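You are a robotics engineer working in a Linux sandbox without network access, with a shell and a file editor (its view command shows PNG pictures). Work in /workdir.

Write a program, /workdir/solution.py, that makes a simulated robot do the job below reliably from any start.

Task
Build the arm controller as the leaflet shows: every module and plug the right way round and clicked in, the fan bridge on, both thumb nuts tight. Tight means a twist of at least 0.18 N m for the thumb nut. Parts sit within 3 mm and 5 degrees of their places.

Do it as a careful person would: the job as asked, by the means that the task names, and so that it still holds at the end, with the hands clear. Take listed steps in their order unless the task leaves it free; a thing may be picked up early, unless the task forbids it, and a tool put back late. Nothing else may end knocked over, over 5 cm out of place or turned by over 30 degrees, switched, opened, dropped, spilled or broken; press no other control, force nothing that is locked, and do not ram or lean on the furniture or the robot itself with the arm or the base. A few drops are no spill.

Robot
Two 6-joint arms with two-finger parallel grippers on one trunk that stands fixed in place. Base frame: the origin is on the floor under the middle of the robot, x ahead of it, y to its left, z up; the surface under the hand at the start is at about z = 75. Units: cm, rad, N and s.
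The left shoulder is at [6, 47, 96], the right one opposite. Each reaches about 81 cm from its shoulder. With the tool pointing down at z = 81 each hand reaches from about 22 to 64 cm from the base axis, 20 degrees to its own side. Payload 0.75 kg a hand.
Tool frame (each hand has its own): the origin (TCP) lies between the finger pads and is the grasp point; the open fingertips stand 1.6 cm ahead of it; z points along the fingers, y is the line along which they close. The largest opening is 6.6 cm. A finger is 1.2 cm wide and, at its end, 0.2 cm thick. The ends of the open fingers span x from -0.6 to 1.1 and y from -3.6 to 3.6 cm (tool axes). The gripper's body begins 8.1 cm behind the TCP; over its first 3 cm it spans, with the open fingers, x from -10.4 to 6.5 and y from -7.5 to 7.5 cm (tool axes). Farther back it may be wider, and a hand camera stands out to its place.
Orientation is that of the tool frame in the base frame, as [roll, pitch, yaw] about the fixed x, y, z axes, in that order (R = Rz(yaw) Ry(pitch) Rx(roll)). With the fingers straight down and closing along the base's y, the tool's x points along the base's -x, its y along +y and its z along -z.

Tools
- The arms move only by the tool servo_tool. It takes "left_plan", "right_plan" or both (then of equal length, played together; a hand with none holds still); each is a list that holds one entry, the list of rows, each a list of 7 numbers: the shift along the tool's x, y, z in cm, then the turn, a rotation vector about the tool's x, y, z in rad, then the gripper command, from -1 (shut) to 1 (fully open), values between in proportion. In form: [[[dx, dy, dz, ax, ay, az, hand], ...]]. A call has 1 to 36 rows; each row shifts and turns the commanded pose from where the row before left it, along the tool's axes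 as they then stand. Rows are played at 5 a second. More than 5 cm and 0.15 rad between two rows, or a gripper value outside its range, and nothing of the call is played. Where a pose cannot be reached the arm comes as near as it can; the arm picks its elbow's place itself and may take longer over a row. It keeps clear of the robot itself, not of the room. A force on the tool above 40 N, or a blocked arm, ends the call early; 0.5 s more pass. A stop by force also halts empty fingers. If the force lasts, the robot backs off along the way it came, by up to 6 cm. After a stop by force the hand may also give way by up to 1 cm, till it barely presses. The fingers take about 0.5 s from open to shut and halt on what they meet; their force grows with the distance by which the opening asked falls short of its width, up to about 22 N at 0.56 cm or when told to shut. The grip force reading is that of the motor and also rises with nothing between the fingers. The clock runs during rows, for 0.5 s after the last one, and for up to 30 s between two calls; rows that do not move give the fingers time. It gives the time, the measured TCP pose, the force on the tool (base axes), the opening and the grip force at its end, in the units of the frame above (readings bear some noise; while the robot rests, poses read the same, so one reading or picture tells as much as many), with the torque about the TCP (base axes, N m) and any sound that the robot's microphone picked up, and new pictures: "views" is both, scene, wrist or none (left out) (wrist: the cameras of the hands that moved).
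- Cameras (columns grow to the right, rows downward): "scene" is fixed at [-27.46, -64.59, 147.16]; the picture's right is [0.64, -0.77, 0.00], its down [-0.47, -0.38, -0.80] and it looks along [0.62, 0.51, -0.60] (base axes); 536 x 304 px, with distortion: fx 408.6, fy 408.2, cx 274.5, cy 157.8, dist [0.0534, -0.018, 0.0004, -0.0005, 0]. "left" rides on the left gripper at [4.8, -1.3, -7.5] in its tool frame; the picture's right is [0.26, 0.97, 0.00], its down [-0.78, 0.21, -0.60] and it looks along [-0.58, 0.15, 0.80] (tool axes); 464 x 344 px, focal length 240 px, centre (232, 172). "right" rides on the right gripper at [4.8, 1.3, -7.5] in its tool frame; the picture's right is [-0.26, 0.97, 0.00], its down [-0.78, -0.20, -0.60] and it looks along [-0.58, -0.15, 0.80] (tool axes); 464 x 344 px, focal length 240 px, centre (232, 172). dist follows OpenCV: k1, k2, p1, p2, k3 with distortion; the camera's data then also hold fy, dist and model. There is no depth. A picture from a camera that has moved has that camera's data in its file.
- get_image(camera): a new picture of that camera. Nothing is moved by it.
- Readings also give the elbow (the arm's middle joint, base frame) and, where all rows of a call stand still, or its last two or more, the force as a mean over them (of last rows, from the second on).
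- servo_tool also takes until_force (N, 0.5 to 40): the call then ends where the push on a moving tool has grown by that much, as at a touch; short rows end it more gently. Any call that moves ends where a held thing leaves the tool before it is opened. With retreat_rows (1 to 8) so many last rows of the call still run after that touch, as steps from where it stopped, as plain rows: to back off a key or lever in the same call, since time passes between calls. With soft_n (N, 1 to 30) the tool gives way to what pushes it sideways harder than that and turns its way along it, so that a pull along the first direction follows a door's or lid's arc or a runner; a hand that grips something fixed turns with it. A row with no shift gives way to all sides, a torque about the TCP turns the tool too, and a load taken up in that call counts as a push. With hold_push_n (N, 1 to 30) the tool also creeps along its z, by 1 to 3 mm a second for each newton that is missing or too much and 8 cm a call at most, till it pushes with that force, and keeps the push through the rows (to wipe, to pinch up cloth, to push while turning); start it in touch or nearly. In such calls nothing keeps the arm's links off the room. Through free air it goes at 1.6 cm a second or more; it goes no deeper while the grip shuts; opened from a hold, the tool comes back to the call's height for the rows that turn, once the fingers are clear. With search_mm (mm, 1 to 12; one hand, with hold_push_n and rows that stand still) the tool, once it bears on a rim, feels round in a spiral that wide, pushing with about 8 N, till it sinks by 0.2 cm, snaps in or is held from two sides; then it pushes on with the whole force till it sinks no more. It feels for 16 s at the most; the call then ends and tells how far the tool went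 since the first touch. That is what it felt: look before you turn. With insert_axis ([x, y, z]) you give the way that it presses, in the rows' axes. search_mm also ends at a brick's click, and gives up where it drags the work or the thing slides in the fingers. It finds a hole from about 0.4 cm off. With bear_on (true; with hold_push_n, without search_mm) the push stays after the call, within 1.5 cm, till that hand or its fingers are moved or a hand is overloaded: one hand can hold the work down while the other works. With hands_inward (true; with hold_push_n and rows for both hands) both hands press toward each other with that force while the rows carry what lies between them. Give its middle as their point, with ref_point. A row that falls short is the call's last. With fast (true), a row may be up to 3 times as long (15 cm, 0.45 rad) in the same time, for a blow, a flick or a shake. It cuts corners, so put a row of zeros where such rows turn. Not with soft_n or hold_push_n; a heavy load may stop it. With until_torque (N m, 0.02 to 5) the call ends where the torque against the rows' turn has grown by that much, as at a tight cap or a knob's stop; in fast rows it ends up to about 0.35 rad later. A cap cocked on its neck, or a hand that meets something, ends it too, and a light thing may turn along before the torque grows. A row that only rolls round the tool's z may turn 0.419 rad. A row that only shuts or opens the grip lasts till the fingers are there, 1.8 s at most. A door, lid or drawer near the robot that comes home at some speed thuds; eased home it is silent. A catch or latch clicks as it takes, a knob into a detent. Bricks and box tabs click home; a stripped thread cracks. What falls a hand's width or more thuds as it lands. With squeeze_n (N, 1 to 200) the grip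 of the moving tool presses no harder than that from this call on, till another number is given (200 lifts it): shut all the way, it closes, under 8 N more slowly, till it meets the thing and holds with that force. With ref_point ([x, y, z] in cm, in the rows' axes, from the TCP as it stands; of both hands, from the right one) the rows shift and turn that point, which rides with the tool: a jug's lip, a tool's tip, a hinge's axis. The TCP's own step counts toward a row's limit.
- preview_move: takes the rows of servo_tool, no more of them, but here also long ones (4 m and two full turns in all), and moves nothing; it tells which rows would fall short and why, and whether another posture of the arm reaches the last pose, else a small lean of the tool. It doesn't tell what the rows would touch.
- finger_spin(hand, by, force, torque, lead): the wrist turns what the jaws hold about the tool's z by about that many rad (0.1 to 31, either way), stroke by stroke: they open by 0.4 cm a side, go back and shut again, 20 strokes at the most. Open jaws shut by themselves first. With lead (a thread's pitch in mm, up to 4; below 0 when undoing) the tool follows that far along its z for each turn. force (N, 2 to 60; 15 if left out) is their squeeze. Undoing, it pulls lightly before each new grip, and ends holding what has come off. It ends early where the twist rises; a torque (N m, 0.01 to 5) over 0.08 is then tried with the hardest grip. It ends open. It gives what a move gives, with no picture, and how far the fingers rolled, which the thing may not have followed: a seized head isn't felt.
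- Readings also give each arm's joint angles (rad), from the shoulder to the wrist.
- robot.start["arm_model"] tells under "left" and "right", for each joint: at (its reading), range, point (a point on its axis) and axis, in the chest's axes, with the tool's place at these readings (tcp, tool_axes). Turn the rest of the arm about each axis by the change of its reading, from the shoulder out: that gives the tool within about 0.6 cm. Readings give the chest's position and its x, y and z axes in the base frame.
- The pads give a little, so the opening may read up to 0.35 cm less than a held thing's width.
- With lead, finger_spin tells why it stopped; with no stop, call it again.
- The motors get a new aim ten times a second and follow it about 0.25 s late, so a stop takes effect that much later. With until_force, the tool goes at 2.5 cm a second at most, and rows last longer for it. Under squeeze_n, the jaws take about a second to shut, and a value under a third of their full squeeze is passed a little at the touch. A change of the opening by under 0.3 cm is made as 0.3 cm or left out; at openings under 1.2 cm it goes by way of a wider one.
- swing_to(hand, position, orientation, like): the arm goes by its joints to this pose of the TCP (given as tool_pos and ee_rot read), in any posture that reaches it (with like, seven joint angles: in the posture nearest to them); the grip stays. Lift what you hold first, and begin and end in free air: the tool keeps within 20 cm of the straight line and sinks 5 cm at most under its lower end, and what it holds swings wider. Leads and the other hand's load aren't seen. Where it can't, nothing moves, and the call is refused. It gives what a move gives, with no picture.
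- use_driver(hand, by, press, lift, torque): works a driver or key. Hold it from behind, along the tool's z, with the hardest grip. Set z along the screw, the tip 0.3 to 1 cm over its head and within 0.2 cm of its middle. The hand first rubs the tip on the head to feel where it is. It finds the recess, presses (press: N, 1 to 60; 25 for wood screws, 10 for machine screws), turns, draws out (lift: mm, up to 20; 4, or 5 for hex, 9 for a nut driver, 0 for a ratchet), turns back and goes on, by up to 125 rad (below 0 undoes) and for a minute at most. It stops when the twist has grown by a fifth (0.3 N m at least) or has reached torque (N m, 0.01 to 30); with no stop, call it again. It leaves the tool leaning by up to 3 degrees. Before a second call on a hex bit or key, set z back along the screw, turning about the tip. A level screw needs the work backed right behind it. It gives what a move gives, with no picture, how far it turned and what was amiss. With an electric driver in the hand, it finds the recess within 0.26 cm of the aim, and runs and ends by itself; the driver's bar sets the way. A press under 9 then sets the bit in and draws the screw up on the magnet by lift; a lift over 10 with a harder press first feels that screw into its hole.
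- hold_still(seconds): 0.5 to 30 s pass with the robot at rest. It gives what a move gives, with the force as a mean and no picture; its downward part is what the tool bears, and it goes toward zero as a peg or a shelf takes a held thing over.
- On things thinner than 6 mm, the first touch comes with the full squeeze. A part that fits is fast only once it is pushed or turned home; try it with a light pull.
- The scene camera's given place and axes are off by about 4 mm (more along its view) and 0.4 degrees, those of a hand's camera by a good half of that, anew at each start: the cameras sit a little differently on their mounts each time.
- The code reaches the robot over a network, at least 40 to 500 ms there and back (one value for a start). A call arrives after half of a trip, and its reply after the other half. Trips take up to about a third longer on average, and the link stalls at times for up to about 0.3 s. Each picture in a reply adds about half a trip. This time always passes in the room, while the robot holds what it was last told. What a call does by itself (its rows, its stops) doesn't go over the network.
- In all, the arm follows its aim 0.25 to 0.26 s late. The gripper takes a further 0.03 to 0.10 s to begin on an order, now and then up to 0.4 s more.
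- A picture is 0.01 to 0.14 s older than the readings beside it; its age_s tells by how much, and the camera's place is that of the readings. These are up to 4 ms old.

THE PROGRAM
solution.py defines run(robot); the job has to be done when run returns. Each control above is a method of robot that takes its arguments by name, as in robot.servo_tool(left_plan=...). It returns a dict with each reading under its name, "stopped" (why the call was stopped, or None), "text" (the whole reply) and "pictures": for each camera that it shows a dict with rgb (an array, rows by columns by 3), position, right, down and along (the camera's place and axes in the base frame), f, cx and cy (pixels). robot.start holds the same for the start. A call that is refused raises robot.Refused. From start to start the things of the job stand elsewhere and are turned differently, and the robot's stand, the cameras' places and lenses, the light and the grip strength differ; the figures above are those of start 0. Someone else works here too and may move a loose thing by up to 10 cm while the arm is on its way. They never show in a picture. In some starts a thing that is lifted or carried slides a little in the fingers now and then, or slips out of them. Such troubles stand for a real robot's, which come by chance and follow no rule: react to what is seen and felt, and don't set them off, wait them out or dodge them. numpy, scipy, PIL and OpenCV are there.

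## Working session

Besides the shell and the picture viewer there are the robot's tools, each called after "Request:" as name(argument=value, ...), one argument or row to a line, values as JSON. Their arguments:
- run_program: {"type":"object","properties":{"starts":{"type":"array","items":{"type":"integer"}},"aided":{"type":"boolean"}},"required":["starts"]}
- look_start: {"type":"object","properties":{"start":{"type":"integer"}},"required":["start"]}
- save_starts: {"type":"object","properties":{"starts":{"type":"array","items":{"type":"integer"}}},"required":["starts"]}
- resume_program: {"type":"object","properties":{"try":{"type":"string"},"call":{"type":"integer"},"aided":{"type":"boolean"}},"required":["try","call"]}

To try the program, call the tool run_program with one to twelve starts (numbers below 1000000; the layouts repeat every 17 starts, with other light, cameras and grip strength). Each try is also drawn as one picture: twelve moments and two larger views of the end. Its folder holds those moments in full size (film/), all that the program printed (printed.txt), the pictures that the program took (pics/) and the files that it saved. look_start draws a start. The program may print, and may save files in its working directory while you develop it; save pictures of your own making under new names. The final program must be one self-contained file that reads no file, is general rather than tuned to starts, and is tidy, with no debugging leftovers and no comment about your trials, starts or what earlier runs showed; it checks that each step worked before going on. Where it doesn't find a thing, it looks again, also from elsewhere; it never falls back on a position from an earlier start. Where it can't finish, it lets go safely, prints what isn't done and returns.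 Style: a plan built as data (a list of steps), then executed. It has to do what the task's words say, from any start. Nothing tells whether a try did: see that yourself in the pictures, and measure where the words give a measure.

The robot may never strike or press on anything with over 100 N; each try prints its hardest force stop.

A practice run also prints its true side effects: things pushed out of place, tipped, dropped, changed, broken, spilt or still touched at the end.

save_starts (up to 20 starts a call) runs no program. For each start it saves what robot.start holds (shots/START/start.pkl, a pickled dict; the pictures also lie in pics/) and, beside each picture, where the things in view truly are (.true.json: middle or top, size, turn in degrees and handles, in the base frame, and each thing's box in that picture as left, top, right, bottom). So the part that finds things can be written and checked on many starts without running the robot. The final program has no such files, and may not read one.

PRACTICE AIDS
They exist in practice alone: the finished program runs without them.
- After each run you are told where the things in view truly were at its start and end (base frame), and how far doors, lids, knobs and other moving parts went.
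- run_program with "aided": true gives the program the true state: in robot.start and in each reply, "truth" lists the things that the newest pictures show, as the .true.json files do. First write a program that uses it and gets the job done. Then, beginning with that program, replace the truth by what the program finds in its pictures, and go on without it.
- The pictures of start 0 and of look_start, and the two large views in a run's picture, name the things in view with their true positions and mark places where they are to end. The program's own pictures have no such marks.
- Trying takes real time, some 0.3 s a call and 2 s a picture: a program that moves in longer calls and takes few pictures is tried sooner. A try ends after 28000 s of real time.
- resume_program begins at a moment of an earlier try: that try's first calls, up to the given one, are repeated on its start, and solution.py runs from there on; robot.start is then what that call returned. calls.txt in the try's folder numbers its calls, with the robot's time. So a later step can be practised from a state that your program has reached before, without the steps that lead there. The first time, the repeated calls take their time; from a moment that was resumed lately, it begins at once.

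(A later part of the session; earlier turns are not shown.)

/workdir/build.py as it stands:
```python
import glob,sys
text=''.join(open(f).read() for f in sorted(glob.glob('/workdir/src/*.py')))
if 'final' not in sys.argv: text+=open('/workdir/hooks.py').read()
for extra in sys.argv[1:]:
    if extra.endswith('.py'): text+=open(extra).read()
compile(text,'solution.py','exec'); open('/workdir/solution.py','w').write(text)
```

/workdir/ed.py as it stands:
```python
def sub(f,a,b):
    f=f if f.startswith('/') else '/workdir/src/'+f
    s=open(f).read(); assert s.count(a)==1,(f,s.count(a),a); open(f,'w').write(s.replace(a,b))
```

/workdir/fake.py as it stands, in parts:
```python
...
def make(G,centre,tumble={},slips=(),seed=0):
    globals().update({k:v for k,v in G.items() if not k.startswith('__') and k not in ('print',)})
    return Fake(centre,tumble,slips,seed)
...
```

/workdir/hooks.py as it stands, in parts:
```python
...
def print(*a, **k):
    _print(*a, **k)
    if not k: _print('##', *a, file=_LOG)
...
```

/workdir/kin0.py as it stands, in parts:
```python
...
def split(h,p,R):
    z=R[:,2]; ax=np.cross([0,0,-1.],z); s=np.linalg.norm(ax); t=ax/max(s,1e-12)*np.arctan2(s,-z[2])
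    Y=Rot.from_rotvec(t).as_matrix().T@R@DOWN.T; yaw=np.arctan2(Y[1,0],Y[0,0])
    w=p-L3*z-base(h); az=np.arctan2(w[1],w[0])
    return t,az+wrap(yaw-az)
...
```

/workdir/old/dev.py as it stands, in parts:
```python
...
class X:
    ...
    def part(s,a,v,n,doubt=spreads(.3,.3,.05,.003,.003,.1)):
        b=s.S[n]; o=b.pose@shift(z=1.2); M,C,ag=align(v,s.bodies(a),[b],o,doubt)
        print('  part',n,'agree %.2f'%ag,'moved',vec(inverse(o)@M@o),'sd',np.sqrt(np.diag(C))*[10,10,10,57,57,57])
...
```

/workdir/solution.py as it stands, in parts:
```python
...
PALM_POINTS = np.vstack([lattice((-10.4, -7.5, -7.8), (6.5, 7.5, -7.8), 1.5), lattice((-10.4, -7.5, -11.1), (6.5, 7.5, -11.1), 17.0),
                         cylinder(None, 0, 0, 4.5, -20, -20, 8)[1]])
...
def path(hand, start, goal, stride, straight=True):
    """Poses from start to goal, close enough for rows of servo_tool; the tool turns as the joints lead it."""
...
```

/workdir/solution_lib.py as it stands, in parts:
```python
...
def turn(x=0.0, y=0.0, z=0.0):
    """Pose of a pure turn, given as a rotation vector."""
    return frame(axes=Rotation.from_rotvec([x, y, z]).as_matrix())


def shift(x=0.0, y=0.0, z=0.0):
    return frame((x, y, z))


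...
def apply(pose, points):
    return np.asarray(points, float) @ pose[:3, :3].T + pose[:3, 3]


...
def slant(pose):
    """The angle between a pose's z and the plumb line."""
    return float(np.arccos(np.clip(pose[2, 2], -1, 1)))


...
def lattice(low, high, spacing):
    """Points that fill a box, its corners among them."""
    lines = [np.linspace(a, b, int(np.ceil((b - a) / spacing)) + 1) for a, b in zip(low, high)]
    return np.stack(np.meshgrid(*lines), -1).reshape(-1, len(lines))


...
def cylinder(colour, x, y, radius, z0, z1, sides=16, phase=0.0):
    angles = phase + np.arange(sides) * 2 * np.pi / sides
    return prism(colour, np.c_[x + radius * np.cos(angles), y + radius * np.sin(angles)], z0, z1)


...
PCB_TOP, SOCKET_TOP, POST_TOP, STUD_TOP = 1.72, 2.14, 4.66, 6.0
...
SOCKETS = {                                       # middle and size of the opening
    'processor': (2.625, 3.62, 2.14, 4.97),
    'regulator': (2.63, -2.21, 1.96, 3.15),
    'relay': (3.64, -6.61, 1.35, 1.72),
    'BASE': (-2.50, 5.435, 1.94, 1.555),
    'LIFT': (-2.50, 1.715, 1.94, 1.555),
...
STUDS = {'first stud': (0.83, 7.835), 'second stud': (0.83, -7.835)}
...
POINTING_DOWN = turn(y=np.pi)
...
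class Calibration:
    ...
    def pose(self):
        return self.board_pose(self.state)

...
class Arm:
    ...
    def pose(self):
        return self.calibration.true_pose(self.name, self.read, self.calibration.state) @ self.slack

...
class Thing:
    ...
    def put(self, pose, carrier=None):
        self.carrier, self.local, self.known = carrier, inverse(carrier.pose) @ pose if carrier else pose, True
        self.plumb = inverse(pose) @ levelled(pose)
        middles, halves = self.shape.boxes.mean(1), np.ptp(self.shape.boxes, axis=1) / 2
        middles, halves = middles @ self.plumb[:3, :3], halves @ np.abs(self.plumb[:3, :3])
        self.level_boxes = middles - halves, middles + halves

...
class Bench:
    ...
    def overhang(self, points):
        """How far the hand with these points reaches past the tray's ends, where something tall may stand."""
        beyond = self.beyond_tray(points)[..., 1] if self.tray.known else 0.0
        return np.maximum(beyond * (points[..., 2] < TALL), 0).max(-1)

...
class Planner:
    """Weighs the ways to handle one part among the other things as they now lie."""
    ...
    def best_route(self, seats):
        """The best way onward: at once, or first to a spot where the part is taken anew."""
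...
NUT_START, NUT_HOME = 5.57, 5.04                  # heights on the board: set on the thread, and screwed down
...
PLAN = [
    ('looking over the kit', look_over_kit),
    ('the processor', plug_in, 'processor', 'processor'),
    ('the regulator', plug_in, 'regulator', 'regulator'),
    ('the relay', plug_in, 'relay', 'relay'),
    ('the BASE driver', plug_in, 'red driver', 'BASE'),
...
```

```bash
cd /workdir; export OMP_NUM_THREADS=1; cat src/*.py > solution_lib.py; cat > t25.py <<'E'
import numpy as np, solution_lib as L, fake
from solution_lib import *
NEW=L.PALM_POINTS; OLD=np.vstack([lattice((-10.4, -7.5, -7.8), (6.5, 7.5, -7.8), 1.5), cylinder(None, 0, 0, 4.5, -20, -20, 8)[1]])
for c in [(37.7,5),(42.7,10),(32.7,5),(27.7,10),(32.7,20),(32.7,15),(37.7,10),(32.7,10),(42.7,5)]:
    r=fake.make(vars(L),c); b=Bench(r)
    b.calibration.state[:3]=*c,0; b.board.put(b.calibration.pose,b.calibration); b.tray.put(r.tray.pose)
    for p,q in zip(b.parts,r.parts): p.put(q.pose)
    b.arms[1].parked=True
    out=[]
    for step in PLAN[1:]:
        name=step[2]
        if step[1] is plug_in: seats=[shift(*SOCKETS[step[3]][:2],PCB_TOP)]
        elif step[1] is lay_on_studs: seats=[shift(.83,0,POST_TOP)]
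        else: seats=[shift(*STUDS[step[3]],NUT_START)@turn(z=y) for y in np.arange(8)*np.pi/4]
        res=[]
        for P in (OLD,NEW):
            L.PALM_POINTS=P
            rt=min((Planner(b,p).best_route(seats) for p in b.parts if p.name==name and p.lying),key=lambda x:x.strain)
            tool=rt.part.pose@rt.hold.grip
            res.append('%.1f %s%s%s tilt %.2f over %.1f'%(rt.strain,rt.hold.arm.name[0],' ferry'*(rt.spot is not None),' MS'*rt.hold.makeshift,slant(tool@POINTING_DOWN),b.overhang(apply(tool,NEW))))
        if res[0]!=res[1] or float(res[1].split()[-1])>2.5: print(c,name,res)
        rt.part.put(b.board.pose@seats[0],b.calibration)
E
python3 t25.py
```

```text
(37.7, 5) yellow driver ['6.6 l tilt 0.00 over 3.1', '6.6 l tilt 0.00 over 3.1']
(37.7, 5) thumb nut ['21.0 r ferry tilt 0.36 over 2.7', '24.8 r ferry tilt 0.36 over 2.7']
(42.7, 10) yellow driver ['6.6 l tilt 0.00 over 3.1', '6.6 l tilt 0.00 over 3.1']
(32.7, 5) yellow driver ['6.6 l tilt 0.00 over 3.1', '6.6 l tilt 0.00 over 3.1']
(27.7, 10) yellow driver ['6.6 l tilt 0.00 over 3.1', '6.6 l tilt 0.00 over 3.1']
(27.7, 10) terminal plug ['7.9 r tilt 0.00 over 3.1', '7.9 r tilt 0.00 over 3.1']
(32.7, 20) yellow driver ['6.6 l tilt 0.00 over 3.1', '6.6 l tilt 0.00 over 3.1']
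(32.7, 15) yellow driver ['6.6 l tilt 0.00 over 3.1', '6.6 l tilt 0.00 over 3.1']
(37.7, 10) yellow driver ['6.6 l tilt 0.00 over 3.1', '6.6 l tilt 0.00 over 3.1']
(32.7, 10) yellow driver ['6.6 l tilt 0.00 over 3.1', '6.6 l tilt 0.00 over 3.1']
(42.7, 5) yellow driver ['6.6 l tilt 0.00 over 3.1', '6.6 l tilt 0.00 over 3.1']
```

```bash
cd /workdir; printf 'def run(robot):\n    return\n' > solution.py; cat solution.py
```

```text
def run(robot):
    return
```

Request:
resume_program(
  try="036_start208",
  call=82,
)

```text
start 208: the program ran to its end; ended at 132 s after 0 calls; force stops 0; side effects: none; picture: runs/037_start208/film.png
truly, at the start (base frame, cm): fan bridge middle [53.2, 10.0, 76.2], turned -90.0 degrees; processor module middle [51.5, 28.0, 76.3], turned -90.0 degrees; regulator module middle [52.5, -4.0, 76.4], turned -90.0 degrees; relay middle [52.5, -11.0, 76.6], turned -90.0 degrees; driver module middle [45.0, 23.5, 76.5], turned -90.0 degrees; driver module middle [45.0, 30.5, 76.5], turned -90.0 degrees; driver module middle [38.5, 23.5, 76.5], turned -90.0 degrees; terminal plug middle [38.0, -3.5, 76.5], turned -90.0 degrees; terminal plug middle [38.0, -10.5, 76.5], turned -90.0 degrees; thumb nut middle [45.2, -3.5, 76.1], turned -90.0 degrees; thumb nut middle [45.2, -10.5, 76.1], turned -90.0 degrees; controller board middle [42.7, 10.0, 78.4], turned -90.0 degrees; antistatic work tray middle [45.5, 10.0, 75.5], turned -90.0 degrees; motor power cord middle [66.3, 29.2, 75.8]; controller leaflet middle [50.1, -40.6, 88.3], turned -97.0 degrees; barrel power plug middle [67.0, 9.7, 76.1], turned -124.0 degrees
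truly, at the end (base frame, cm): fan bridge middle [53.2, 10.0, 76.2], turned -90.0 degrees; processor module middle [45.3, 13.6, 78.1], turned -90.0 degrees; regulator module middle [52.5, -4.0, 76.4], turned -90.0 degrees; relay middle [52.5, -11.0, 76.6], turned -90.0 degrees; driver module middle [45.0, 23.5, 76.5], turned -90.0 degrees; driver module middle [45.0, 30.5, 76.5], turned -90.0 degrees; driver module middle [38.5, 23.5, 76.5], turned -90.0 degrees; terminal plug middle [38.0, -3.5, 76.5], turned -90.0 degrees; terminal plug middle [38.0, -10.5, 76.5], turned -90.0 degrees; thumb nut middle [45.2, -3.5, 76.1], turned -90.0 degrees; thumb nut middle [45.2, -10.5, 76.1], turned -90.0 degrees; antistatic work tray middle [45.5, 10.0, 75.5], turned -90.0 degrees; controller board middle [42.7, 10.0, 78.4], turned -90.0 degrees; taped wire joint middle [69.1, 4.6, 75.5], turned -104.0 degrees; barrel power plug middle [67.0, 9.7, 76.1], turned -124.0 degrees; yellow link wire middle [73.1, -4.4, 75.5]
truly, parts that move: bench power switch turns from -10 (shut) to 10 (open) degrees: 10 at the start, 10 to 10 on the way, 10 at the end
```

```bash
cd /workdir; cat > t26.py <<'E'
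import cv2, numpy as np, glob, sys
for run in sys.argv[1:]:
    a=cv2.imread('runs/036_start208/film/01_65s.png',0)
    box=(slice(170,215),slice(375,440))
    for f in sorted(glob.glob(f'runs/{run}/film/*.png')):
        b=cv2.imread(f,0)
        r=cv2.matchTemplate(b[160:225,365:450],a[box],cv2.TM_CCOEFF_NORMED); print(f,np.array(np.unravel_index(r.argmax(),r.shape))-10,r.max().round(2))
E
python3 t26.py 036_start208 037_start208
```

```text
runs/036_start208/film/00_0s.png [10  4] 0.32
runs/036_start208/film/01_65s.png [0 0] 1.0
runs/036_start208/film/02_113s.png [0 0] 1.0
runs/036_start208/film/03_169s.png [0 1] 0.95
runs/036_start208/film/04_269s.png [0 1] 1.0
runs/036_start208/film/05_417s.png [0 1] 1.0
runs/036_start208/film/06_639s.png [0 1] 1.0
runs/036_start208/film/07_833s.png [0 1] 1.0
runs/036_start208/film/08_1030s.png [0 1] 1.0
runs/036_start208/film/09_1204s.png [0 1] 1.0
runs/036_start208/film/10_1482s.png [0 1] 1.0
runs/036_start208/film/11_1767s.png [0 1] 0.99
runs/037_start208/film/00_0s.png [10  4] 0.32
runs/037_start208/film/01_11s.png [0 0] 1.0
runs/037_start208/film/02_19s.png [0 0] 1.0
runs/037_start208/film/03_48s.png [0 0] 1.0
runs/037_start208/film/04_59s.png [0 0] 1.0
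runs/037_start208/film/05_71s.png [0 0] 1.0
runs/037_start208/film/06_77s.png [0 0] 1.0
runs/037_start208/film/07_90s.png [0 0] 1.0
runs/037_start208/film/08_100s.png [0 0] 1.0
runs/037_start208/film/09_113s.png [0 0] 1.0
runs/037_start208/film/10_122s.png [0 0] 1.0
runs/037_start208/film/11_132s.png [-1  1] 0.64
```

```bash
cd /workdir; python3 build.py; python3 - <<'E'
import cv2
a=cv2.imread('runs/037_start208/film/11_132s.png')[60:330,240:600]
cv2.imwrite('v/a.png',cv2.resize(a,None,fx=3,fy=3,interpolation=cv2.INTER_CUBIC))
E
```

```text
(no output)
```

View /workdir/v/a.png

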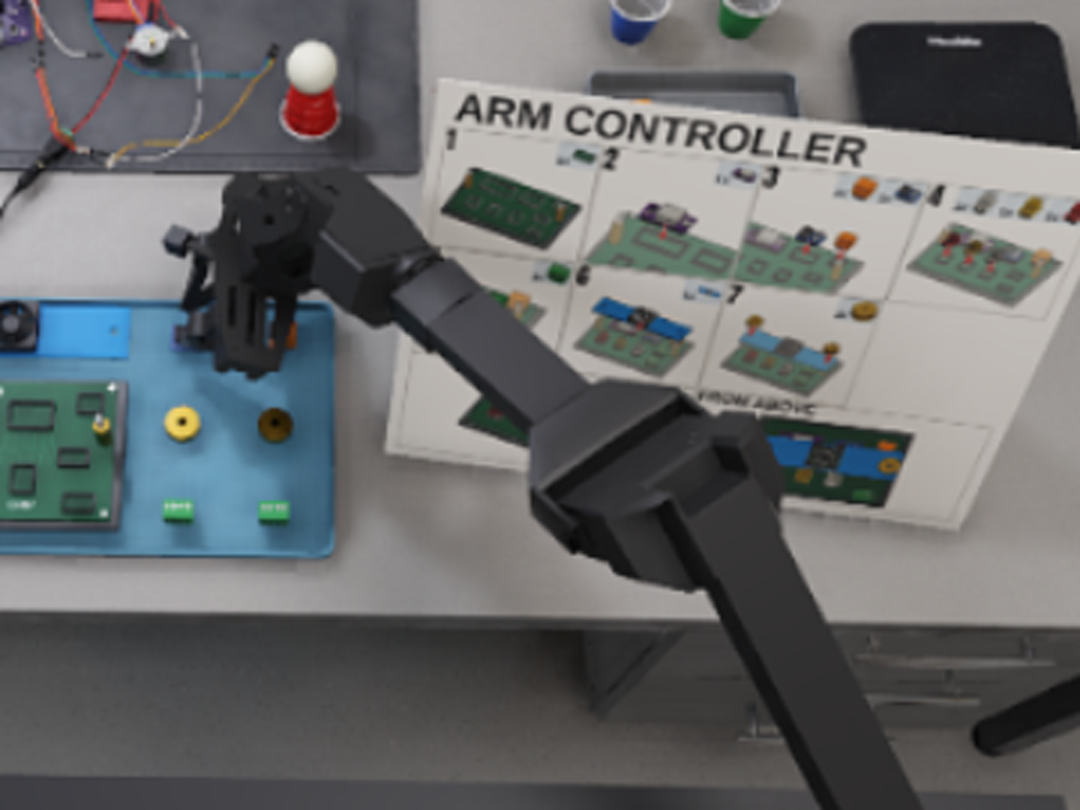

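```bash
cd /workdir; export OMP_NUM_THREADS=1; python3 - <<'E'
from ed import sub
sub('c_models.py',"cylinder(None, 0, 0, 4.5, -20, -20, 8)[1]])","cylinder(None, 0, 0, 6.5, -20, -20, 8)[1]])")
E
cat src/*.py > solution_lib.py; sed -i 's/or float(res\[1\].split()\[-1\])>2.5/or float(res[1].split()[-1])>3.2/' t25.py; python3 t25.py
```

```text
(37.7, 5) thumb nut ['21.0 r ferry tilt 0.36 over 2.7', '24.8 r ferry tilt 0.36 over 2.7']
(42.7, 10) regulator ['17.5 r ferry tilt 0.36 over 1.8', '19.2 r ferry tilt 0.36 over 1.8']
(42.7, 5) regulator ['4.8 r tilt 0.36 over 1.8', '6.6 r tilt 0.36 over 1.8']
```

```bash
cd /workdir; export OMP_NUM_THREADS=1; python3 build.py && mkdir -p /tmp/sm && cd /tmp/sm && python3 -c "
import sys; sys.path.insert(0,'/workdir')
import solution; print(solution.PALM_POINTS.shape)"
```

```text
(155, 3)
```

Request:
run_program(
  starts=[306,307,309,310,311,312,313,314,315,317,318,322],
)

```text
start 306: the program ran to its end; ended at 3412 s after 1223 calls; force stops 0; side effects: none; picture: runs/038_start306/film.png
truly, at the start (base frame, cm): fan bridge middle [48.2, 5.0, 76.2], turned -90.0 degrees; processor module middle [46.5, 23.0, 76.3], turned -90.0 degrees; regulator module middle [47.5, -9.0, 76.4], turned -90.0 degrees; relay middle [47.5, -16.0, 76.6], turned -90.0 degrees; driver module middle [40.0, 18.5, 76.5], turned -90.0 degrees; driver module middle [40.0, 25.5, 76.5], turned -90.0 degrees; driver module middle [33.5, 18.5, 76.5], turned -90.0 degrees; terminal plug middle [33.0, -8.5, 76.5], turned -90.0 degrees; terminal plug middle [33.0, -15.5, 76.5], turned -90.0 degrees; thumb nut middle [40.2, -8.5, 76.1], turned -90.0 degrees; thumb nut middle [40.2, -15.5, 76.1], turned -90.0 degrees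; controller board middle [37.7, 5.0, 78.4], turned -90.0 degrees; antistatic work tray middle [40.5, 5.0, 75.5], turned -90.0 degrees; motor power cord middle [61.3, 24.2, 75.8]; barrel power plug middle [62.0, 4.7, 76.1], turned -124.0 degrees; barrel power jack middle [64.6, 2.9, 76.0], turned -124.0 degrees
truly, at the end (base frame, cm): fan bridge middle [38.6, 4.9, 80.8], turned -90.0 degrees; processor module middle [40.4, 8.6, 78.1], turned -90.0 degrees; relay middle [41.4, -1.6, 78.3], turned -89.0 degrees; driver module middle [35.3, 6.7, 78.2], turned -90.0 degrees; driver module middle [35.3, 3.0, 78.2], turned -90.0 degrees; terminal plug middle [37.0, -0.6, 78.2], turned -90.0 degrees; terminal plug middle [33.5, -1.2, 78.2], turned -90.0 degrees; thumb nut middle [35.0, 12.7, 77.8], turned -22.0 degrees; thumb nut middle [31.2, 12.4, 77.0], turned 98.0 degrees; controller leaflet middle [44.8, -45.0, 88.3], turned -100.0 degrees; bench power switch middle [62.5, 45.0, 78.1], turned to 10.0 degrees (shut -10.0, open 10.0); motor power cord middle [61.3, 24.2, 75.8]; motor power adapter middle [69.7, 44.4, 79.9], turned -90.0 degrees; ball tray middle [66.0, -49.0, 76.4], turned -90.0 degrees; controller board middle [37.8, 5.0, 78.4], turned -90.0 degrees
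truly, parts that move: bench power switch turns from -10 (shut) to 10 (open) degrees: 10 at the start, 10 to 10 on the way, 10 at the end
setback: the thumb nut is not to be seen in its place
setback: the thumb nut is not to be seen in its place
setback: no thumb nut is to be found within reach
setback: no thumb nut is to be found within reach
setback: no thumb nut is to be found within reach
setback: no thumb nut is to be found within reach
not done: the first thumb nut, the second thumb nut
cpu 1383 looks 216

start 307: the program ran to its end; ended at 2535 s after 1433 calls; force stops 0; side effects: none; picture: runs/038_start307/film.png
truly, at the start (base frame, cm): fan bridge middle [53.2, 10.0, 76.2], turned -90.0 degrees; processor module middle [51.5, 28.0, 76.3], turned -90.0 degrees; regulator module middle [52.5, -4.0, 76.4], turned -90.0 degrees; relay middle [52.5, -11.0, 76.6], turned -90.0 degrees; driver module middle [45.0, 23.5, 76.5], turned -90.0 degrees; driver module middle [45.0, 30.5, 76.5], turned -90.0 degrees; driver module middle [38.5, 23.5, 76.5], turned -90.0 degrees; terminal plug middle [38.0, -3.5, 76.5], turned -90.0 degrees; terminal plug middle [38.0, -10.5, 76.5], turned -90.0 degrees; thumb nut middle [45.2, -3.5, 76.1], turned -90.0 degrees; thumb nut middle [45.2, -10.5, 76.1], turned -90.0 degrees; controller board middle [42.7, 10.0, 78.4], turned -90.0 degrees; antistatic work tray middle [45.5, 10.0, 75.5], turned -90.0 degrees; motor power cord middle [66.3, 29.2, 75.8]; barrel power plug middle [67.0, 9.7, 76.1], turned -124.0 degrees; bench power switch middle [67.5, 50.0, 78.1], turned to 10.0 degrees (shut -10.0, open 10.0)
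truly, at the end (base frame, cm): fan bridge middle [43.2, 9.9, 80.8], turned -92.0 degrees; processor module middle [45.2, 13.5, 78.1], turned -92.0 degrees; regulator module middle [45.0, 7.7, 78.1], turned -93.0 degrees; relay middle [45.9, 3.2, 78.3], turned -93.0 degrees; driver module middle [40.1, 15.4, 78.2], turned -92.0 degrees; driver module middle [40.0, 11.7, 78.2], turned -92.0 degrees; driver module middle [39.9, 8.0, 78.2], turned -92.0 degrees; terminal plug middle [41.5, 4.4, 78.2], turned -93.0 degrees; terminal plug middle [38.0, 3.9, 78.2], turned -92.0 degrees; thumb nut middle [43.0, 2.1, 81.1], turned 179.0 degrees; thumb nut middle [43.5, 17.8, 81.1], turned -129.0 degrees; controller leaflet middle [50.0, -41.8, 88.3], turned -93.0 degrees; controller board middle [42.5, 10.0, 78.4], turned -92.0 degrees; motor power cord middle [66.3, 29.2, 75.8]; antistatic work tray middle [45.5, 10.0, 75.5], turned -90.0 degrees; bench power switch middle [67.5, 50.0, 78.1], turned to 10.0 degrees (shut -10.0, open 10.0)
truly, parts that move: bench power switch turns from -10 (shut) to 10 (open) degrees: 10 at the start, 10 to 10 on the way, 10 at the end
setback: the thumb nut is not to be seen in its place
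the controller is built
cpu 145 looks 117

start 309: the program ran to its end; ended at 1669 s after 1112 calls; force stops 0; side effects: none; picture: runs/038_start309/film.png
truly, at the start (base frame, cm): fan bridge middle [43.2, 5.0, 76.2], turned -90.0 degrees; processor module middle [41.5, 23.0, 76.3], turned -90.0 degrees; regulator module middle [42.5, -9.0, 76.4], turned -90.0 degrees; relay middle [42.5, -16.0, 76.6], turned -90.0 degrees; driver module middle [35.0, 18.5, 76.5], turned -90.0 degrees; driver module middle [35.0, 25.5, 76.5], turned -90.0 degrees; driver module middle [28.5, 18.5, 76.5], turned -90.0 degrees; terminal plug middle [28.0, -8.5, 76.5], turned -90.0 degrees; terminal plug middle [28.0, -15.5, 76.5], turned -90.0 degrees; thumb nut middle [35.2, -8.5, 76.1], turned -90.0 degrees; thumb nut middle [35.2, -15.5, 76.1], turned -90.0 degrees; controller board middle [32.7, 5.0, 78.4], turned -90.0 degrees; antistatic work tray middle [35.5, 5.0, 75.5], turned -90.0 degrees; motor power cord middle [56.3, 24.2, 75.8]; barrel power plug middle [57.0, 4.7, 76.1], turned -124.0 degrees; barrel power jack middle [59.6, 2.9, 76.0], turned -124.0 degrees
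truly, at the end (base frame, cm): fan bridge middle [33.6, 4.9, 80.8], turned -90.0 degrees; processor module middle [35.4, 8.6, 78.1], turned -90.0 degrees; driver module middle [30.3, 10.4, 78.2], turned -91.0 degrees; driver module middle [30.3, 6.7, 78.2], turned -90.0 degrees; driver module middle [30.3, 3.0, 78.2], turned -90.0 degrees; terminal plug middle [32.0, -0.6, 78.2], turned -90.0 degrees; terminal plug middle [28.5, -1.2, 78.2], turned -91.0 degrees; thumb nut middle [33.6, 12.8, 81.1], turned 75.0 degrees; thumb nut middle [33.6, -2.9, 81.1], turned -25.0 degrees; controller leaflet middle [43.9, -44.9, 88.3], turned -99.0 degrees; motor power cord middle [56.3, 24.2, 75.8]; motor power adapter middle [64.7, 44.4, 79.9], turned -90.0 degrees; ball tray middle [61.0, -49.0, 76.4], turned -90.0 degrees; computer power adapter middle [74.3, 44.4, 79.9], turned -90.0 degrees; small plastic cup middle [72.5, -45.0, 77.2], turned -90.0 degrees; computer power cord middle [73.6, 29.5, 76.2]
the controller is built
cpu 104 looks 98

start 310: the program ran to its end; ended at 1875 s after 1267 calls; force stops 0; side effects: none; picture: runs/038_start310/film.png
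truly, at the start (base frame, cm): fan bridge middle [53.2, 10.0, 76.2], turned -90.0 degrees; processor module middle [51.5, 28.0, 76.3], turned -90.0 degrees; regulator module middle [52.5, -4.0, 76.4], turned -90.0 degrees; relay middle [52.5, -11.0, 76.6], turned -90.0 degrees; driver module middle [45.0, 23.5, 76.5], turned -90.0 degrees; driver module middle [45.0, 30.5, 76.5], turned -90.0 degrees; driver module middle [38.5, 23.5, 76.5], turned -90.0 degrees; terminal plug middle [38.0, -3.5, 76.5], turned -90.0 degrees; terminal plug middle [38.0, -10.5, 76.5], turned -90.0 degrees; thumb nut middle [45.2, -3.5, 76.1], turned -90.0 degrees; thumb nut middle [45.2, -10.5, 76.1], turned -90.0 degrees; controller board middle [42.7, 10.0, 78.4], turned -90.0 degrees; antistatic work tray middle [45.5, 10.0, 75.5], turned -90.0 degrees; motor power cord middle [66.3, 29.2, 75.8]; barrel power plug middle [67.0, 9.7, 76.1], turned -124.0 degrees; controller leaflet middle [50.2, -40.6, 88.3], turned -97.0 degrees
truly, at the end (base frame, cm): fan bridge middle [43.1, 9.9, 80.8], turned -92.0 degrees; processor module middle [44.9, 13.6, 78.1], turned -92.0 degrees; relay middle [45.6, 3.3, 78.3], turned -92.0 degrees; driver module middle [39.9, 15.5, 78.2], turned -92.0 degrees; driver module middle [39.7, 11.8, 78.2], turned -91.0 degrees; driver module middle [39.6, 8.1, 78.2], turned -92.0 degrees; terminal plug middle [37.7, 4.0, 78.2], turned -93.0 degrees; thumb nut middle [43.2, 17.9, 81.1], turned -107.0 degrees; thumb nut middle [42.7, 2.2, 81.1], turned -159.0 degrees; controller leaflet middle [50.2, -40.6, 88.3], turned -97.0 degrees; motor power cord middle [66.3, 29.2, 75.8]; controller board middle [42.2, 10.1, 78.4], turned -92.0 degrees; antistatic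 work tray middle [45.4, 10.1, 75.5], turned -90.0 degrees; motor power adapter middle [74.7, 49.4, 79.9], turned -90.0 degrees
truly, parts that move: bench power switch turns from -10 (shut) to 10 (open) degrees: 10 at the start, 10 to 10 on the way, 10 at the end
setback: the regulator has not clicked home
the controller is built
cpu 116 looks 103

start 311: the program ran to its end; ended at 1419 s after 931 calls; force stops 0; side effects: none; picture: runs/038_start311/film.png
truly, at the start (base frame, cm): fan bridge middle [38.2, 10.0, 76.2], turned -90.0 degrees; processor module middle [36.5, 28.0, 76.3], turned -90.0 degrees; regulator module middle [37.5, -4.0, 76.4], turned -90.0 degrees; relay middle [37.5, -11.0, 76.6], turned -90.0 degrees; driver module middle [30.0, 23.5, 76.5], turned -90.0 degrees; driver module middle [30.0, 30.5, 76.5], turned -90.0 degrees; driver module middle [23.5, 23.5, 76.5], turned -90.0 degrees; terminal plug middle [23.0, -3.5, 76.5], turned -90.0 degrees; terminal plug middle [23.0, -10.5, 76.5], turned -90.0 degrees; thumb nut middle [30.2, -3.5, 76.1], turned -90.0 degrees; thumb nut middle [30.2, -10.5, 76.1], turned -90.0 degrees; table tennis ball middle [58.7, -13.0, 81.6], turned -90.0 degrees; motor power cord middle [51.3, 29.2, 75.8]; controller board middle [27.7, 10.0, 78.4], turned -90.0 degrees; antistatic work tray middle [30.5, 10.0, 75.5], turned -90.0 degrees; controller leaflet middle [37.6, -39.3, 88.3], turned -98.0 degrees
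truly, at the end (base frame, cm): fan bridge middle [28.6, 9.9, 80.8], turned -90.0 degrees; processor module middle [30.3, 13.6, 78.1], turned -89.0 degrees; relay middle [31.3, 3.4, 78.3], turned -91.0 degrees; driver module middle [25.2, 15.4, 78.2], turned -90.0 degrees; driver module middle [25.2, 11.7, 78.2], turned -89.0 degrees; driver module middle [25.2, 8.0, 78.2], turned -90.0 degrees; terminal plug middle [26.9, 4.4, 78.2], turned -90.0 degrees; terminal plug middle [23.4, 3.8, 78.2], turned -90.0 degrees; thumb nut middle [28.5, 17.8, 81.1], turned 62.0 degrees; thumb nut middle [28.5, 2.1, 81.1], turned 37.0 degrees; controller leaflet middle [37.6, -39.3, 88.3], turned -98.0 degrees; motor power cord middle [51.3, 29.2, 75.8]; table tennis ball middle [56.5, -39.5, 77.4], turned -90.0 degrees; table tennis ball middle [58.7, -13.0, 81.6], turned -90.0 degrees; motor power adapter middle [59.7, 49.4, 79.9], turned -90.0 degrees; table tennis ball middle [54.8, -48.0, 77.4], turned -90.0 degrees
truly, parts that move: bench power switch turns from -10 (shut) to 10 (open) degrees: 10 at the start, 10 to 10 on the way, 10 at the end; tool box clasp turns from 0 (shut) to 80 (open) degrees: 0 at the start, 0 to 0 on the way, 0 at the end
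the controller is built
cpu 78 looks 83

start 312: the program ran to its end; ended at 1171 s after 904 calls; force stops 0; side effects: none; picture: runs/038_start312/film.png
truly, at the start (base frame, cm): fan bridge middle [43.2, 20.0, 76.2], turned -90.0 degrees; processor module middle [41.5, 38.0, 76.3], turned -90.0 degrees; regulator module middle [42.5, 6.0, 76.4], turned -90.0 degrees; relay middle [42.5, -1.0, 76.6], turned -90.0 degrees; driver module middle [35.0, 33.5, 76.5], turned -90.0 degrees; driver module middle [35.0, 40.5, 76.5], turned -90.0 degrees; driver module middle [28.5, 33.5, 76.5], turned -90.0 degrees; terminal plug middle [28.0, 6.5, 76.5], turned -90.0 degrees; terminal plug middle [28.0, -0.5, 76.5], turned -90.0 degrees; thumb nut middle [35.2, 6.5, 76.1], turned -90.0 degrees; thumb nut middle [35.2, -0.5, 76.1], turned -90.0 degrees; controller board middle [32.7, 20.0, 78.4], turned -90.0 degrees; controller leaflet middle [39.5, -29.5, 88.3], turned -101.0 degrees; antistatic work tray middle [35.5, 20.0, 75.5], turned -90.0 degrees; table tennis ball middle [63.7, -3.0, 81.6], turned -90.0 degrees; motor power cord middle [56.3, 39.2, 75.8]
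truly, at the end (base frame, cm): fan bridge middle [33.6, 19.9, 80.8], turned -90.0 degrees; processor module middle [35.3, 23.5, 78.1], turned -90.0 degrees; regulator module middle [35.3, 17.7, 78.1], turned -90.0 degrees; relay middle [36.3, 13.3, 78.3], turned -91.0 degrees; driver module middle [30.2, 25.3, 78.2], turned -90.0 degrees; driver module middle [30.2, 21.6, 78.2], turned -90.0 degrees; driver module middle [30.2, 17.9, 78.2], turned -90.0 degrees; terminal plug middle [31.9, 14.3, 78.2], turned -91.0 degrees; terminal plug middle [28.4, 13.7, 78.2], turned -90.0 degrees; thumb nut middle [33.5, 27.8, 81.1], turned -105.0 degrees; thumb nut middle [33.5, 12.1, 81.1], turned 164.0 degrees; controller leaflet middle [39.5, -29.5, 88.3], turned -101.0 degrees; table tennis ball middle [59.8, -38.0, 77.4], turned -90.0 degrees; table tennis ball middle [61.5, -29.5, 77.4], turned -90.0 degrees; motor power cord middle [56.3, 39.2, 75.8]; controller board middle [32.7, 19.9, 78.4], turned -90.0 degrees
truly, parts that move: bench power switch turns from -10 (shut) to 10 (open) degrees: 10 at the start, 10 to 10 on the way, 10 at the end
the controller is built
cpu 75 looks 79

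start 313: the program ran to its end; ended at 1408 s after 1134 calls; force stops 0; side effects: none; picture: runs/038_start313/film.png
truly, at the start (base frame, cm): fan bridge middle [43.2, 15.0, 76.2], turned -90.0 degrees; processor module middle [41.5, 33.0, 76.3], turned -90.0 degrees; regulator module middle [42.5, 1.0, 76.4], turned -90.0 degrees; relay middle [42.5, -6.0, 76.6], turned -90.0 degrees; driver module middle [35.0, 28.5, 76.5], turned -90.0 degrees; driver module middle [35.0, 35.5, 76.5], turned -90.0 degrees; driver module middle [28.5, 28.5, 76.5], turned -90.0 degrees; terminal plug middle [28.0, 1.5, 76.5], turned -90.0 degrees; terminal plug middle [28.0, -5.5, 76.5], turned -90.0 degrees; thumb nut middle [35.2, 1.5, 76.1], turned -90.0 degrees; thumb nut middle [35.2, -5.5, 76.1], turned -90.0 degrees; controller board middle [32.7, 15.0, 78.4], turned -90.0 degrees; antistatic work tray middle [35.5, 15.0, 75.5], turned -90.0 degrees; motor power cord middle [56.3, 34.2, 75.8]; barrel power plug middle [57.0, 14.7, 76.1], turned -124.0 degrees; controller leaflet middle [43.5, -34.2, 88.3], turned -102.0 degrees
truly, at the end (base frame, cm): fan bridge middle [33.4, 15.0, 80.8], turned -90.0 degrees; processor module middle [35.3, 18.7, 78.1], turned -91.0 degrees; regulator module middle [35.2, 12.9, 78.1], turned -91.0 degrees; relay middle [36.2, 8.5, 78.3], turned -92.0 degrees; driver module middle [30.2, 20.5, 78.2], turned -91.0 degrees; driver module middle [30.2, 16.8, 78.2], turned -90.0 degrees; driver module middle [30.1, 13.1, 78.2], turned -90.0 degrees; terminal plug middle [31.8, 9.5, 78.2], turned -91.0 degrees; terminal plug middle [28.3, 8.9, 78.2], turned -91.0 degrees; thumb nut middle [33.5, 22.9,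 81.1], turned -103.0 degrees; thumb nut middle [33.4, 7.2, 81.1], turned -105.0 degrees; controller leaflet middle [43.5, -34.2, 88.3], turned -102.0 degrees; motor power cord middle [56.3, 34.2, 75.8]; table tennis ball middle [59.8, -43.0, 77.4], turned -90.0 degrees; ball tray middle [61.0, -39.0, 76.4], turned -90.0 degrees; controller board middle [32.7, 15.1, 78.4], turned -90.0 degrees
truly, parts that move: bench power switch turns from -10 (shut) to 10 (open) degrees: 10 at the start, 10 to 10 on the way, 10 at the end
the controller is built
cpu 81 looks 89

start 314: the program ran to its end; ended at 1877 s after 1155 calls; force stops 1, the hardest at 43 N; side effects: none; picture: runs/038_start314/film.png
truly, at the start (base frame, cm): fan bridge middle [48.2, 10.0, 76.2], turned -90.0 degrees; processor module middle [46.5, 28.0, 76.3], turned -90.0 degrees; regulator module middle [47.5, -4.0, 76.4], turned -90.0 degrees; relay middle [47.5, -11.0, 76.6], turned -90.0 degrees; driver module middle [40.0, 23.5, 76.5], turned -90.0 degrees; driver module middle [40.0, 30.5, 76.5], turned -90.0 degrees; driver module middle [33.5, 23.5, 76.5], turned -90.0 degrees; terminal plug middle [33.0, -3.5, 76.5], turned -90.0 degrees; terminal plug middle [33.0, -10.5, 76.5], turned -90.0 degrees; thumb nut middle [40.2, -3.5, 76.1], turned -90.0 degrees; thumb nut middle [40.2, -10.5, 76.1], turned -90.0 degrees; controller board middle [37.7, 10.0, 78.4], turned -90.0 degrees; antistatic work tray middle [40.5, 10.0, 75.5], turned -90.0 degrees; motor power cord middle [61.3, 29.2, 75.8]; controller leaflet middle [45.5, -40.5, 88.3], turned -97.0 degrees; barrel power plug middle [62.0, 9.7, 76.1], turned -124.0 degrees
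truly, at the end (base frame, cm): fan bridge middle [38.5, 10.0, 80.8], turned -90.0 degrees; processor module middle [40.2, 13.6, 78.1], turned -90.0 degrees; regulator module middle [40.2, 7.8, 78.1], turned -92.0 degrees; relay middle [41.2, 3.4, 78.3], turned -90.0 degrees; driver module middle [35.1, 15.4, 78.2], turned -90.0 degrees; driver module middle [35.1, 11.7, 78.2], turned -90.0 degrees; driver module middle [35.1, 8.0, 78.2], turned -90.0 degrees; terminal plug middle [36.8, 4.4, 78.2], turned -91.0 degrees; terminal plug middle [33.3, 3.9, 78.2], turned -91.0 degrees; thumb nut middle [38.4, 17.9, 81.1], turned 59.0 degrees; thumb nut middle [38.4, 2.2, 81.1], turned -24.0 degrees; controller leaflet middle [45.5, -40.5, 88.3], turned -97.0 degrees; motor power cord middle [61.3, 29.2, 75.8]; table tennis ball middle [66.5, -39.5, 77.4], turned -90.0 degrees; controller board middle [37.6, 10.0, 78.4], turned -90.0 degrees; ball tray middle [66.0, -44.0, 76.4], turned -90.0 degrees
truly, parts that move: bench power switch turns from -10 (shut) to 10 (open) degrees: 10 at the start, 10 to 10 on the way, 10 at the end
setback: the thumb nut slipped out of the fingers
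the controller is built
cpu 86 looks 93

start 315: the program ran to its end; ended at 1419 s after 1039 calls; force stops 0; side effects: none; picture: runs/038_start315/film.png
truly, at the start (base frame, cm): fan bridge middle [43.2, 10.0, 76.2], turned -90.0 degrees; processor module middle [41.5, 28.0, 76.3], turned -90.0 degrees; regulator module middle [42.5, -4.0, 76.4], turned -90.0 degrees; relay middle [42.5, -11.0, 76.6], turned -90.0 degrees; driver module middle [35.0, 23.5, 76.5], turned -90.0 degrees; driver module middle [35.0, 30.5, 76.5], turned -90.0 degrees; driver module middle [28.5, 23.5, 76.5], turned -90.0 degrees; terminal plug middle [28.0, -3.5, 76.5], turned -90.0 degrees; terminal plug middle [28.0, -10.5, 76.5], turned -90.0 degrees; thumb nut middle [35.2, -3.5, 76.1], turned -90.0 degrees; thumb nut middle [35.2, -10.5, 76.1], turned -90.0 degrees; controller board middle [32.7, 10.0, 78.4], turned -90.0 degrees; antistatic work tray middle [35.5, 10.0, 75.5], turned -90.0 degrees; controller leaflet middle [43.5, -39.2, 88.3], turned -102.0 degrees; barrel power plug middle [57.0, 9.7, 76.1], turned -124.0 degrees; motor power cord middle [56.3, 29.2, 75.8]
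truly, at the end (base frame, cm): fan bridge middle [33.6, 9.8, 80.8], turned -90.0 degrees; processor module middle [35.3, 13.5, 78.1], turned -89.0 degrees; driver module middle [30.2, 15.3, 78.2], turned -90.0 degrees; driver module middle [30.2, 11.6, 78.2], turned -90.0 degrees; driver module middle [30.2, 7.9, 78.2], turned -89.0 degrees; terminal plug middle [31.9, 4.3, 78.2], turned -89.0 degrees; terminal plug middle [28.4, 3.7, 78.2], turned -90.0 degrees; thumb nut middle [33.5, 17.8, 81.1], turned 57.0 degrees; thumb nut middle [33.5, 2.1, 81.1], turned 20.0 degrees; controller leaflet middle [43.5, -39.2, 88.3], turned -102.0 degrees; motor power cord middle [56.3, 29.2, 75.8]; motor power adapter middle [64.7, 49.4, 79.9], turned -90.0 degrees; ball tray middle [61.0, -44.0, 76.4], turned -90.0 degrees; controller board middle [32.7, 9.9, 78.4], turned -90.0 degrees; antistatic work tray middle [35.5, 10.0, 75.5], turned -90.0 degrees; barrel power plug middle [57.0, 9.7, 76.1], turned -124.0 degrees
the controller is built
cpu 83 looks 89

start 317: the program ran to its end; ended at 1485 s after 1064 calls; force stops 0; side effects: none; picture: runs/038_start317/film.png
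truly, at the start (base frame, cm): fan bridge middle [48.2, 10.0, 76.2], turned -90.0 degrees; processor module middle [46.5, 28.0, 76.3], turned -90.0 degrees; regulator module middle [47.5, -4.0, 76.4], turned -90.0 degrees; relay middle [47.5, -11.0, 76.6], turned -90.0 degrees; driver module middle [40.0, 23.5, 76.5], turned -90.0 degrees; driver module middle [40.0, 30.5, 76.5], turned -90.0 degrees; driver module middle [33.5, 23.5, 76.5], turned -90.0 degrees; terminal plug middle [33.0, -3.5, 76.5], turned -90.0 degrees; terminal plug middle [33.0, -10.5, 76.5], turned -90.0 degrees; thumb nut middle [40.2, -3.5, 76.1], turned -90.0 degrees; thumb nut middle [40.2, -10.5, 76.1], turned -90.0 degrees; controller board middle [37.7, 10.0, 78.4], turned -90.0 degrees; antistatic work tray middle [40.5, 10.0, 75.5], turned -90.0 degrees; motor power cord middle [61.3, 29.2, 75.8]; barrel power plug middle [62.0, 9.7, 76.1], turned -124.0 degrees; barrel power jack middle [64.6, 7.9, 76.0], turned -124.0 degrees
truly, at the end (base frame, cm): fan bridge middle [38.3, 9.7, 80.8], turned -92.0 degrees; processor module middle [40.1, 13.3, 78.1], turned -92.0 degrees; driver module middle [35.1, 15.3, 78.2], turned -93.0 degrees; driver module middle [35.0, 11.6, 78.2], turned -92.0 degrees; driver module middle [34.9, 7.9, 78.2], turned -91.0 degrees; terminal plug middle [36.4, 4.2, 78.2], turned -92.0 degrees; terminal plug middle [32.9, 3.7, 78.2], turned -93.0 degrees; thumb nut middle [38.5, 17.6, 81.1], turned -69.0 degrees; thumb nut middle [38.0, 1.9, 81.1], turned -21.0 degrees; controller leaflet middle [48.4, -39.2, 88.3], turned -102.0 degrees; motor power cord middle [61.3, 29.2, 75.8]; controller board middle [37.4, 9.8, 78.4], turned -92.0 degrees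; antistatic work tray middle [40.5, 10.0, 75.5], turned -90.0 degrees; motor power adapter middle [69.7, 49.4, 79.9], turned -90.0 degrees; table tennis ball middle [68.7, -13.0, 81.6], turned -90.0 degrees; barrel power plug middle [62.0, 9.7, 76.1], turned -124.0 degrees
the controller is built
cpu 84 looks 87

start 318: the program ran to its end; ended at 1610 s after 1102 calls; force stops 0; side effects: none; picture: runs/038_start318/film.png
truly, at the start (base frame, cm): fan bridge middle [53.2, 5.0, 76.2], turned -90.0 degrees; processor module middle [51.5, 23.0, 76.3], turned -90.0 degrees; regulator module middle [52.5, -9.0, 76.4], turned -90.0 degrees; relay middle [52.5, -16.0, 76.6], turned -90.0 degrees; driver module middle [45.0, 18.5, 76.5], turned -90.0 degrees; driver module middle [45.0, 25.5, 76.5], turned -90.0 degrees; driver module middle [38.5, 18.5, 76.5], turned -90.0 degrees; terminal plug middle [38.0, -8.5, 76.5], turned -90.0 degrees; terminal plug middle [38.0, -15.5, 76.5], turned -90.0 degrees; thumb nut middle [45.2, -8.5, 76.1], turned -90.0 degrees; thumb nut middle [45.2, -15.5, 76.1], turned -90.0 degrees; controller board middle [42.7, 5.0, 78.4], turned -90.0 degrees; antistatic work tray middle [45.5, 5.0, 75.5], turned -90.0 degrees; motor power cord middle [66.3, 24.2, 75.8]; barrel power plug middle [67.0, 4.7, 76.1], turned -124.0 degrees; controller leaflet middle [53.4, -44.2, 88.3], turned -102.0 degrees
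truly, at the end (base frame, cm): fan bridge middle [43.3, 4.8, 80.8], turned -90.0 degrees; processor module middle [45.1, 8.5, 78.1], turned -90.0 degrees; regulator module middle [45.1, 2.7, 78.1], turned -89.0 degrees; relay middle [46.1, -1.7, 78.3], turned -91.0 degrees; driver module middle [40.0, 10.3, 78.2], turned -90.0 degrees; driver module middle [40.0, 6.6, 78.2], turned -90.0 degrees; driver module middle [40.0, 2.9, 78.2], turned -90.0 degrees; terminal plug middle [41.7, -0.7, 78.2], turned -91.0 degrees; terminal plug middle [38.2, -1.3, 78.2], turned -90.0 degrees; thumb nut middle [43.3, 12.7, 81.1], turned -68.0 degrees; thumb nut middle [43.3, -3.0, 81.1], turned -18.0 degrees; controller leaflet middle [53.4, -44.2, 88.3], turned -102.0 degrees; motor power cord middle [66.3, 24.2, 75.8]; table tennis ball middle [73.7, -18.0, 81.6], turned -90.0 degrees; motor power adapter middle [74.7, 44.4, 79.9], turned -90.0 degrees; controller board middle [42.5, 4.9, 78.4], turned -90.0 degrees
truly, parts that move: bench power switch turns from -10 (shut) to 10 (open) degrees: 10 at the start, 10 to 10 on the way, 10 at the end
the controller is built
cpu 115 looks 92

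start 322: the program ran to its end; ended at 1715 s after 1301 calls; force stops 0; side effects: none; picture: runs/038_start322/film.png
truly, at the start (base frame, cm): fan bridge middle [53.2, 5.0, 76.2], turned -90.0 degrees; processor module middle [51.5, 23.0, 76.3], turned -90.0 degrees; regulator module middle [52.5, -9.0, 76.4], turned -90.0 degrees; relay middle [52.5, -16.0, 76.6], turned -90.0 degrees; driver module middle [45.0, 18.5, 76.5], turned -90.0 degrees; driver module middle [45.0, 25.5, 76.5], turned -90.0 degrees; driver module middle [38.5, 18.5, 76.5], turned -90.0 degrees; terminal plug middle [38.0, -8.5, 76.5], turned -90.0 degrees; terminal plug middle [38.0, -15.5, 76.5], turned -90.0 degrees; thumb nut middle [45.2, -8.5, 76.1], turned -90.0 degrees; thumb nut middle [45.2, -15.5, 76.1], turned -90.0 degrees; controller board middle [42.7, 5.0, 78.4], turned -90.0 degrees; antistatic work tray middle [45.5, 5.0, 75.5], turned -90.0 degrees; controller leaflet middle [53.4, -44.2, 88.3], turned -102.0 degrees
truly, at the end (base frame, cm): fan bridge middle [43.3, 4.8, 80.8], turned -91.0 degrees; processor module middle [45.1, 8.5, 78.1], turned -90.0 degrees; regulator module middle [45.0, 2.7, 78.1], turned -89.0 degrees; relay middle [45.9, -1.7, 78.3], turned -91.0 degrees; driver module middle [40.0, 10.3, 78.2], turned -91.0 degrees; driver module middle [39.9, 6.6, 78.2], turned -91.0 degrees; driver module middle [39.9, 2.9, 78.2], turned -90.0 degrees; terminal plug middle [41.6, -0.7, 78.2], turned -91.0 degrees; terminal plug middle [38.1, -1.3, 78.2], turned -91.0 degrees; thumb nut middle [43.3, 12.7, 81.1], turned -66.0 degrees; thumb nut middle [43.1, -2.9, 81.1], turned -24.0 degrees; controller leaflet middle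 [53.4, -44.2, 88.3], turned -102.0 degrees; motor power cord middle [66.3, 24.2, 75.8]; table tennis ball middle [73.7, -18.0, 81.6], turned -90.0 degrees; table tennis ball middle [71.5, -44.5, 77.4], turned -90.0 degrees; controller board middle [42.4, 4.9, 78.4], turned -91.0 degrees
truly, parts that move: bench power switch turns from -10 (shut) to 10 (open) degrees: 10 at the start, 10 to 10 on the way, 10 at the end
setback: the thumb nut slipped out of the fingers
the controller is built
cpu 94 looks 103
```

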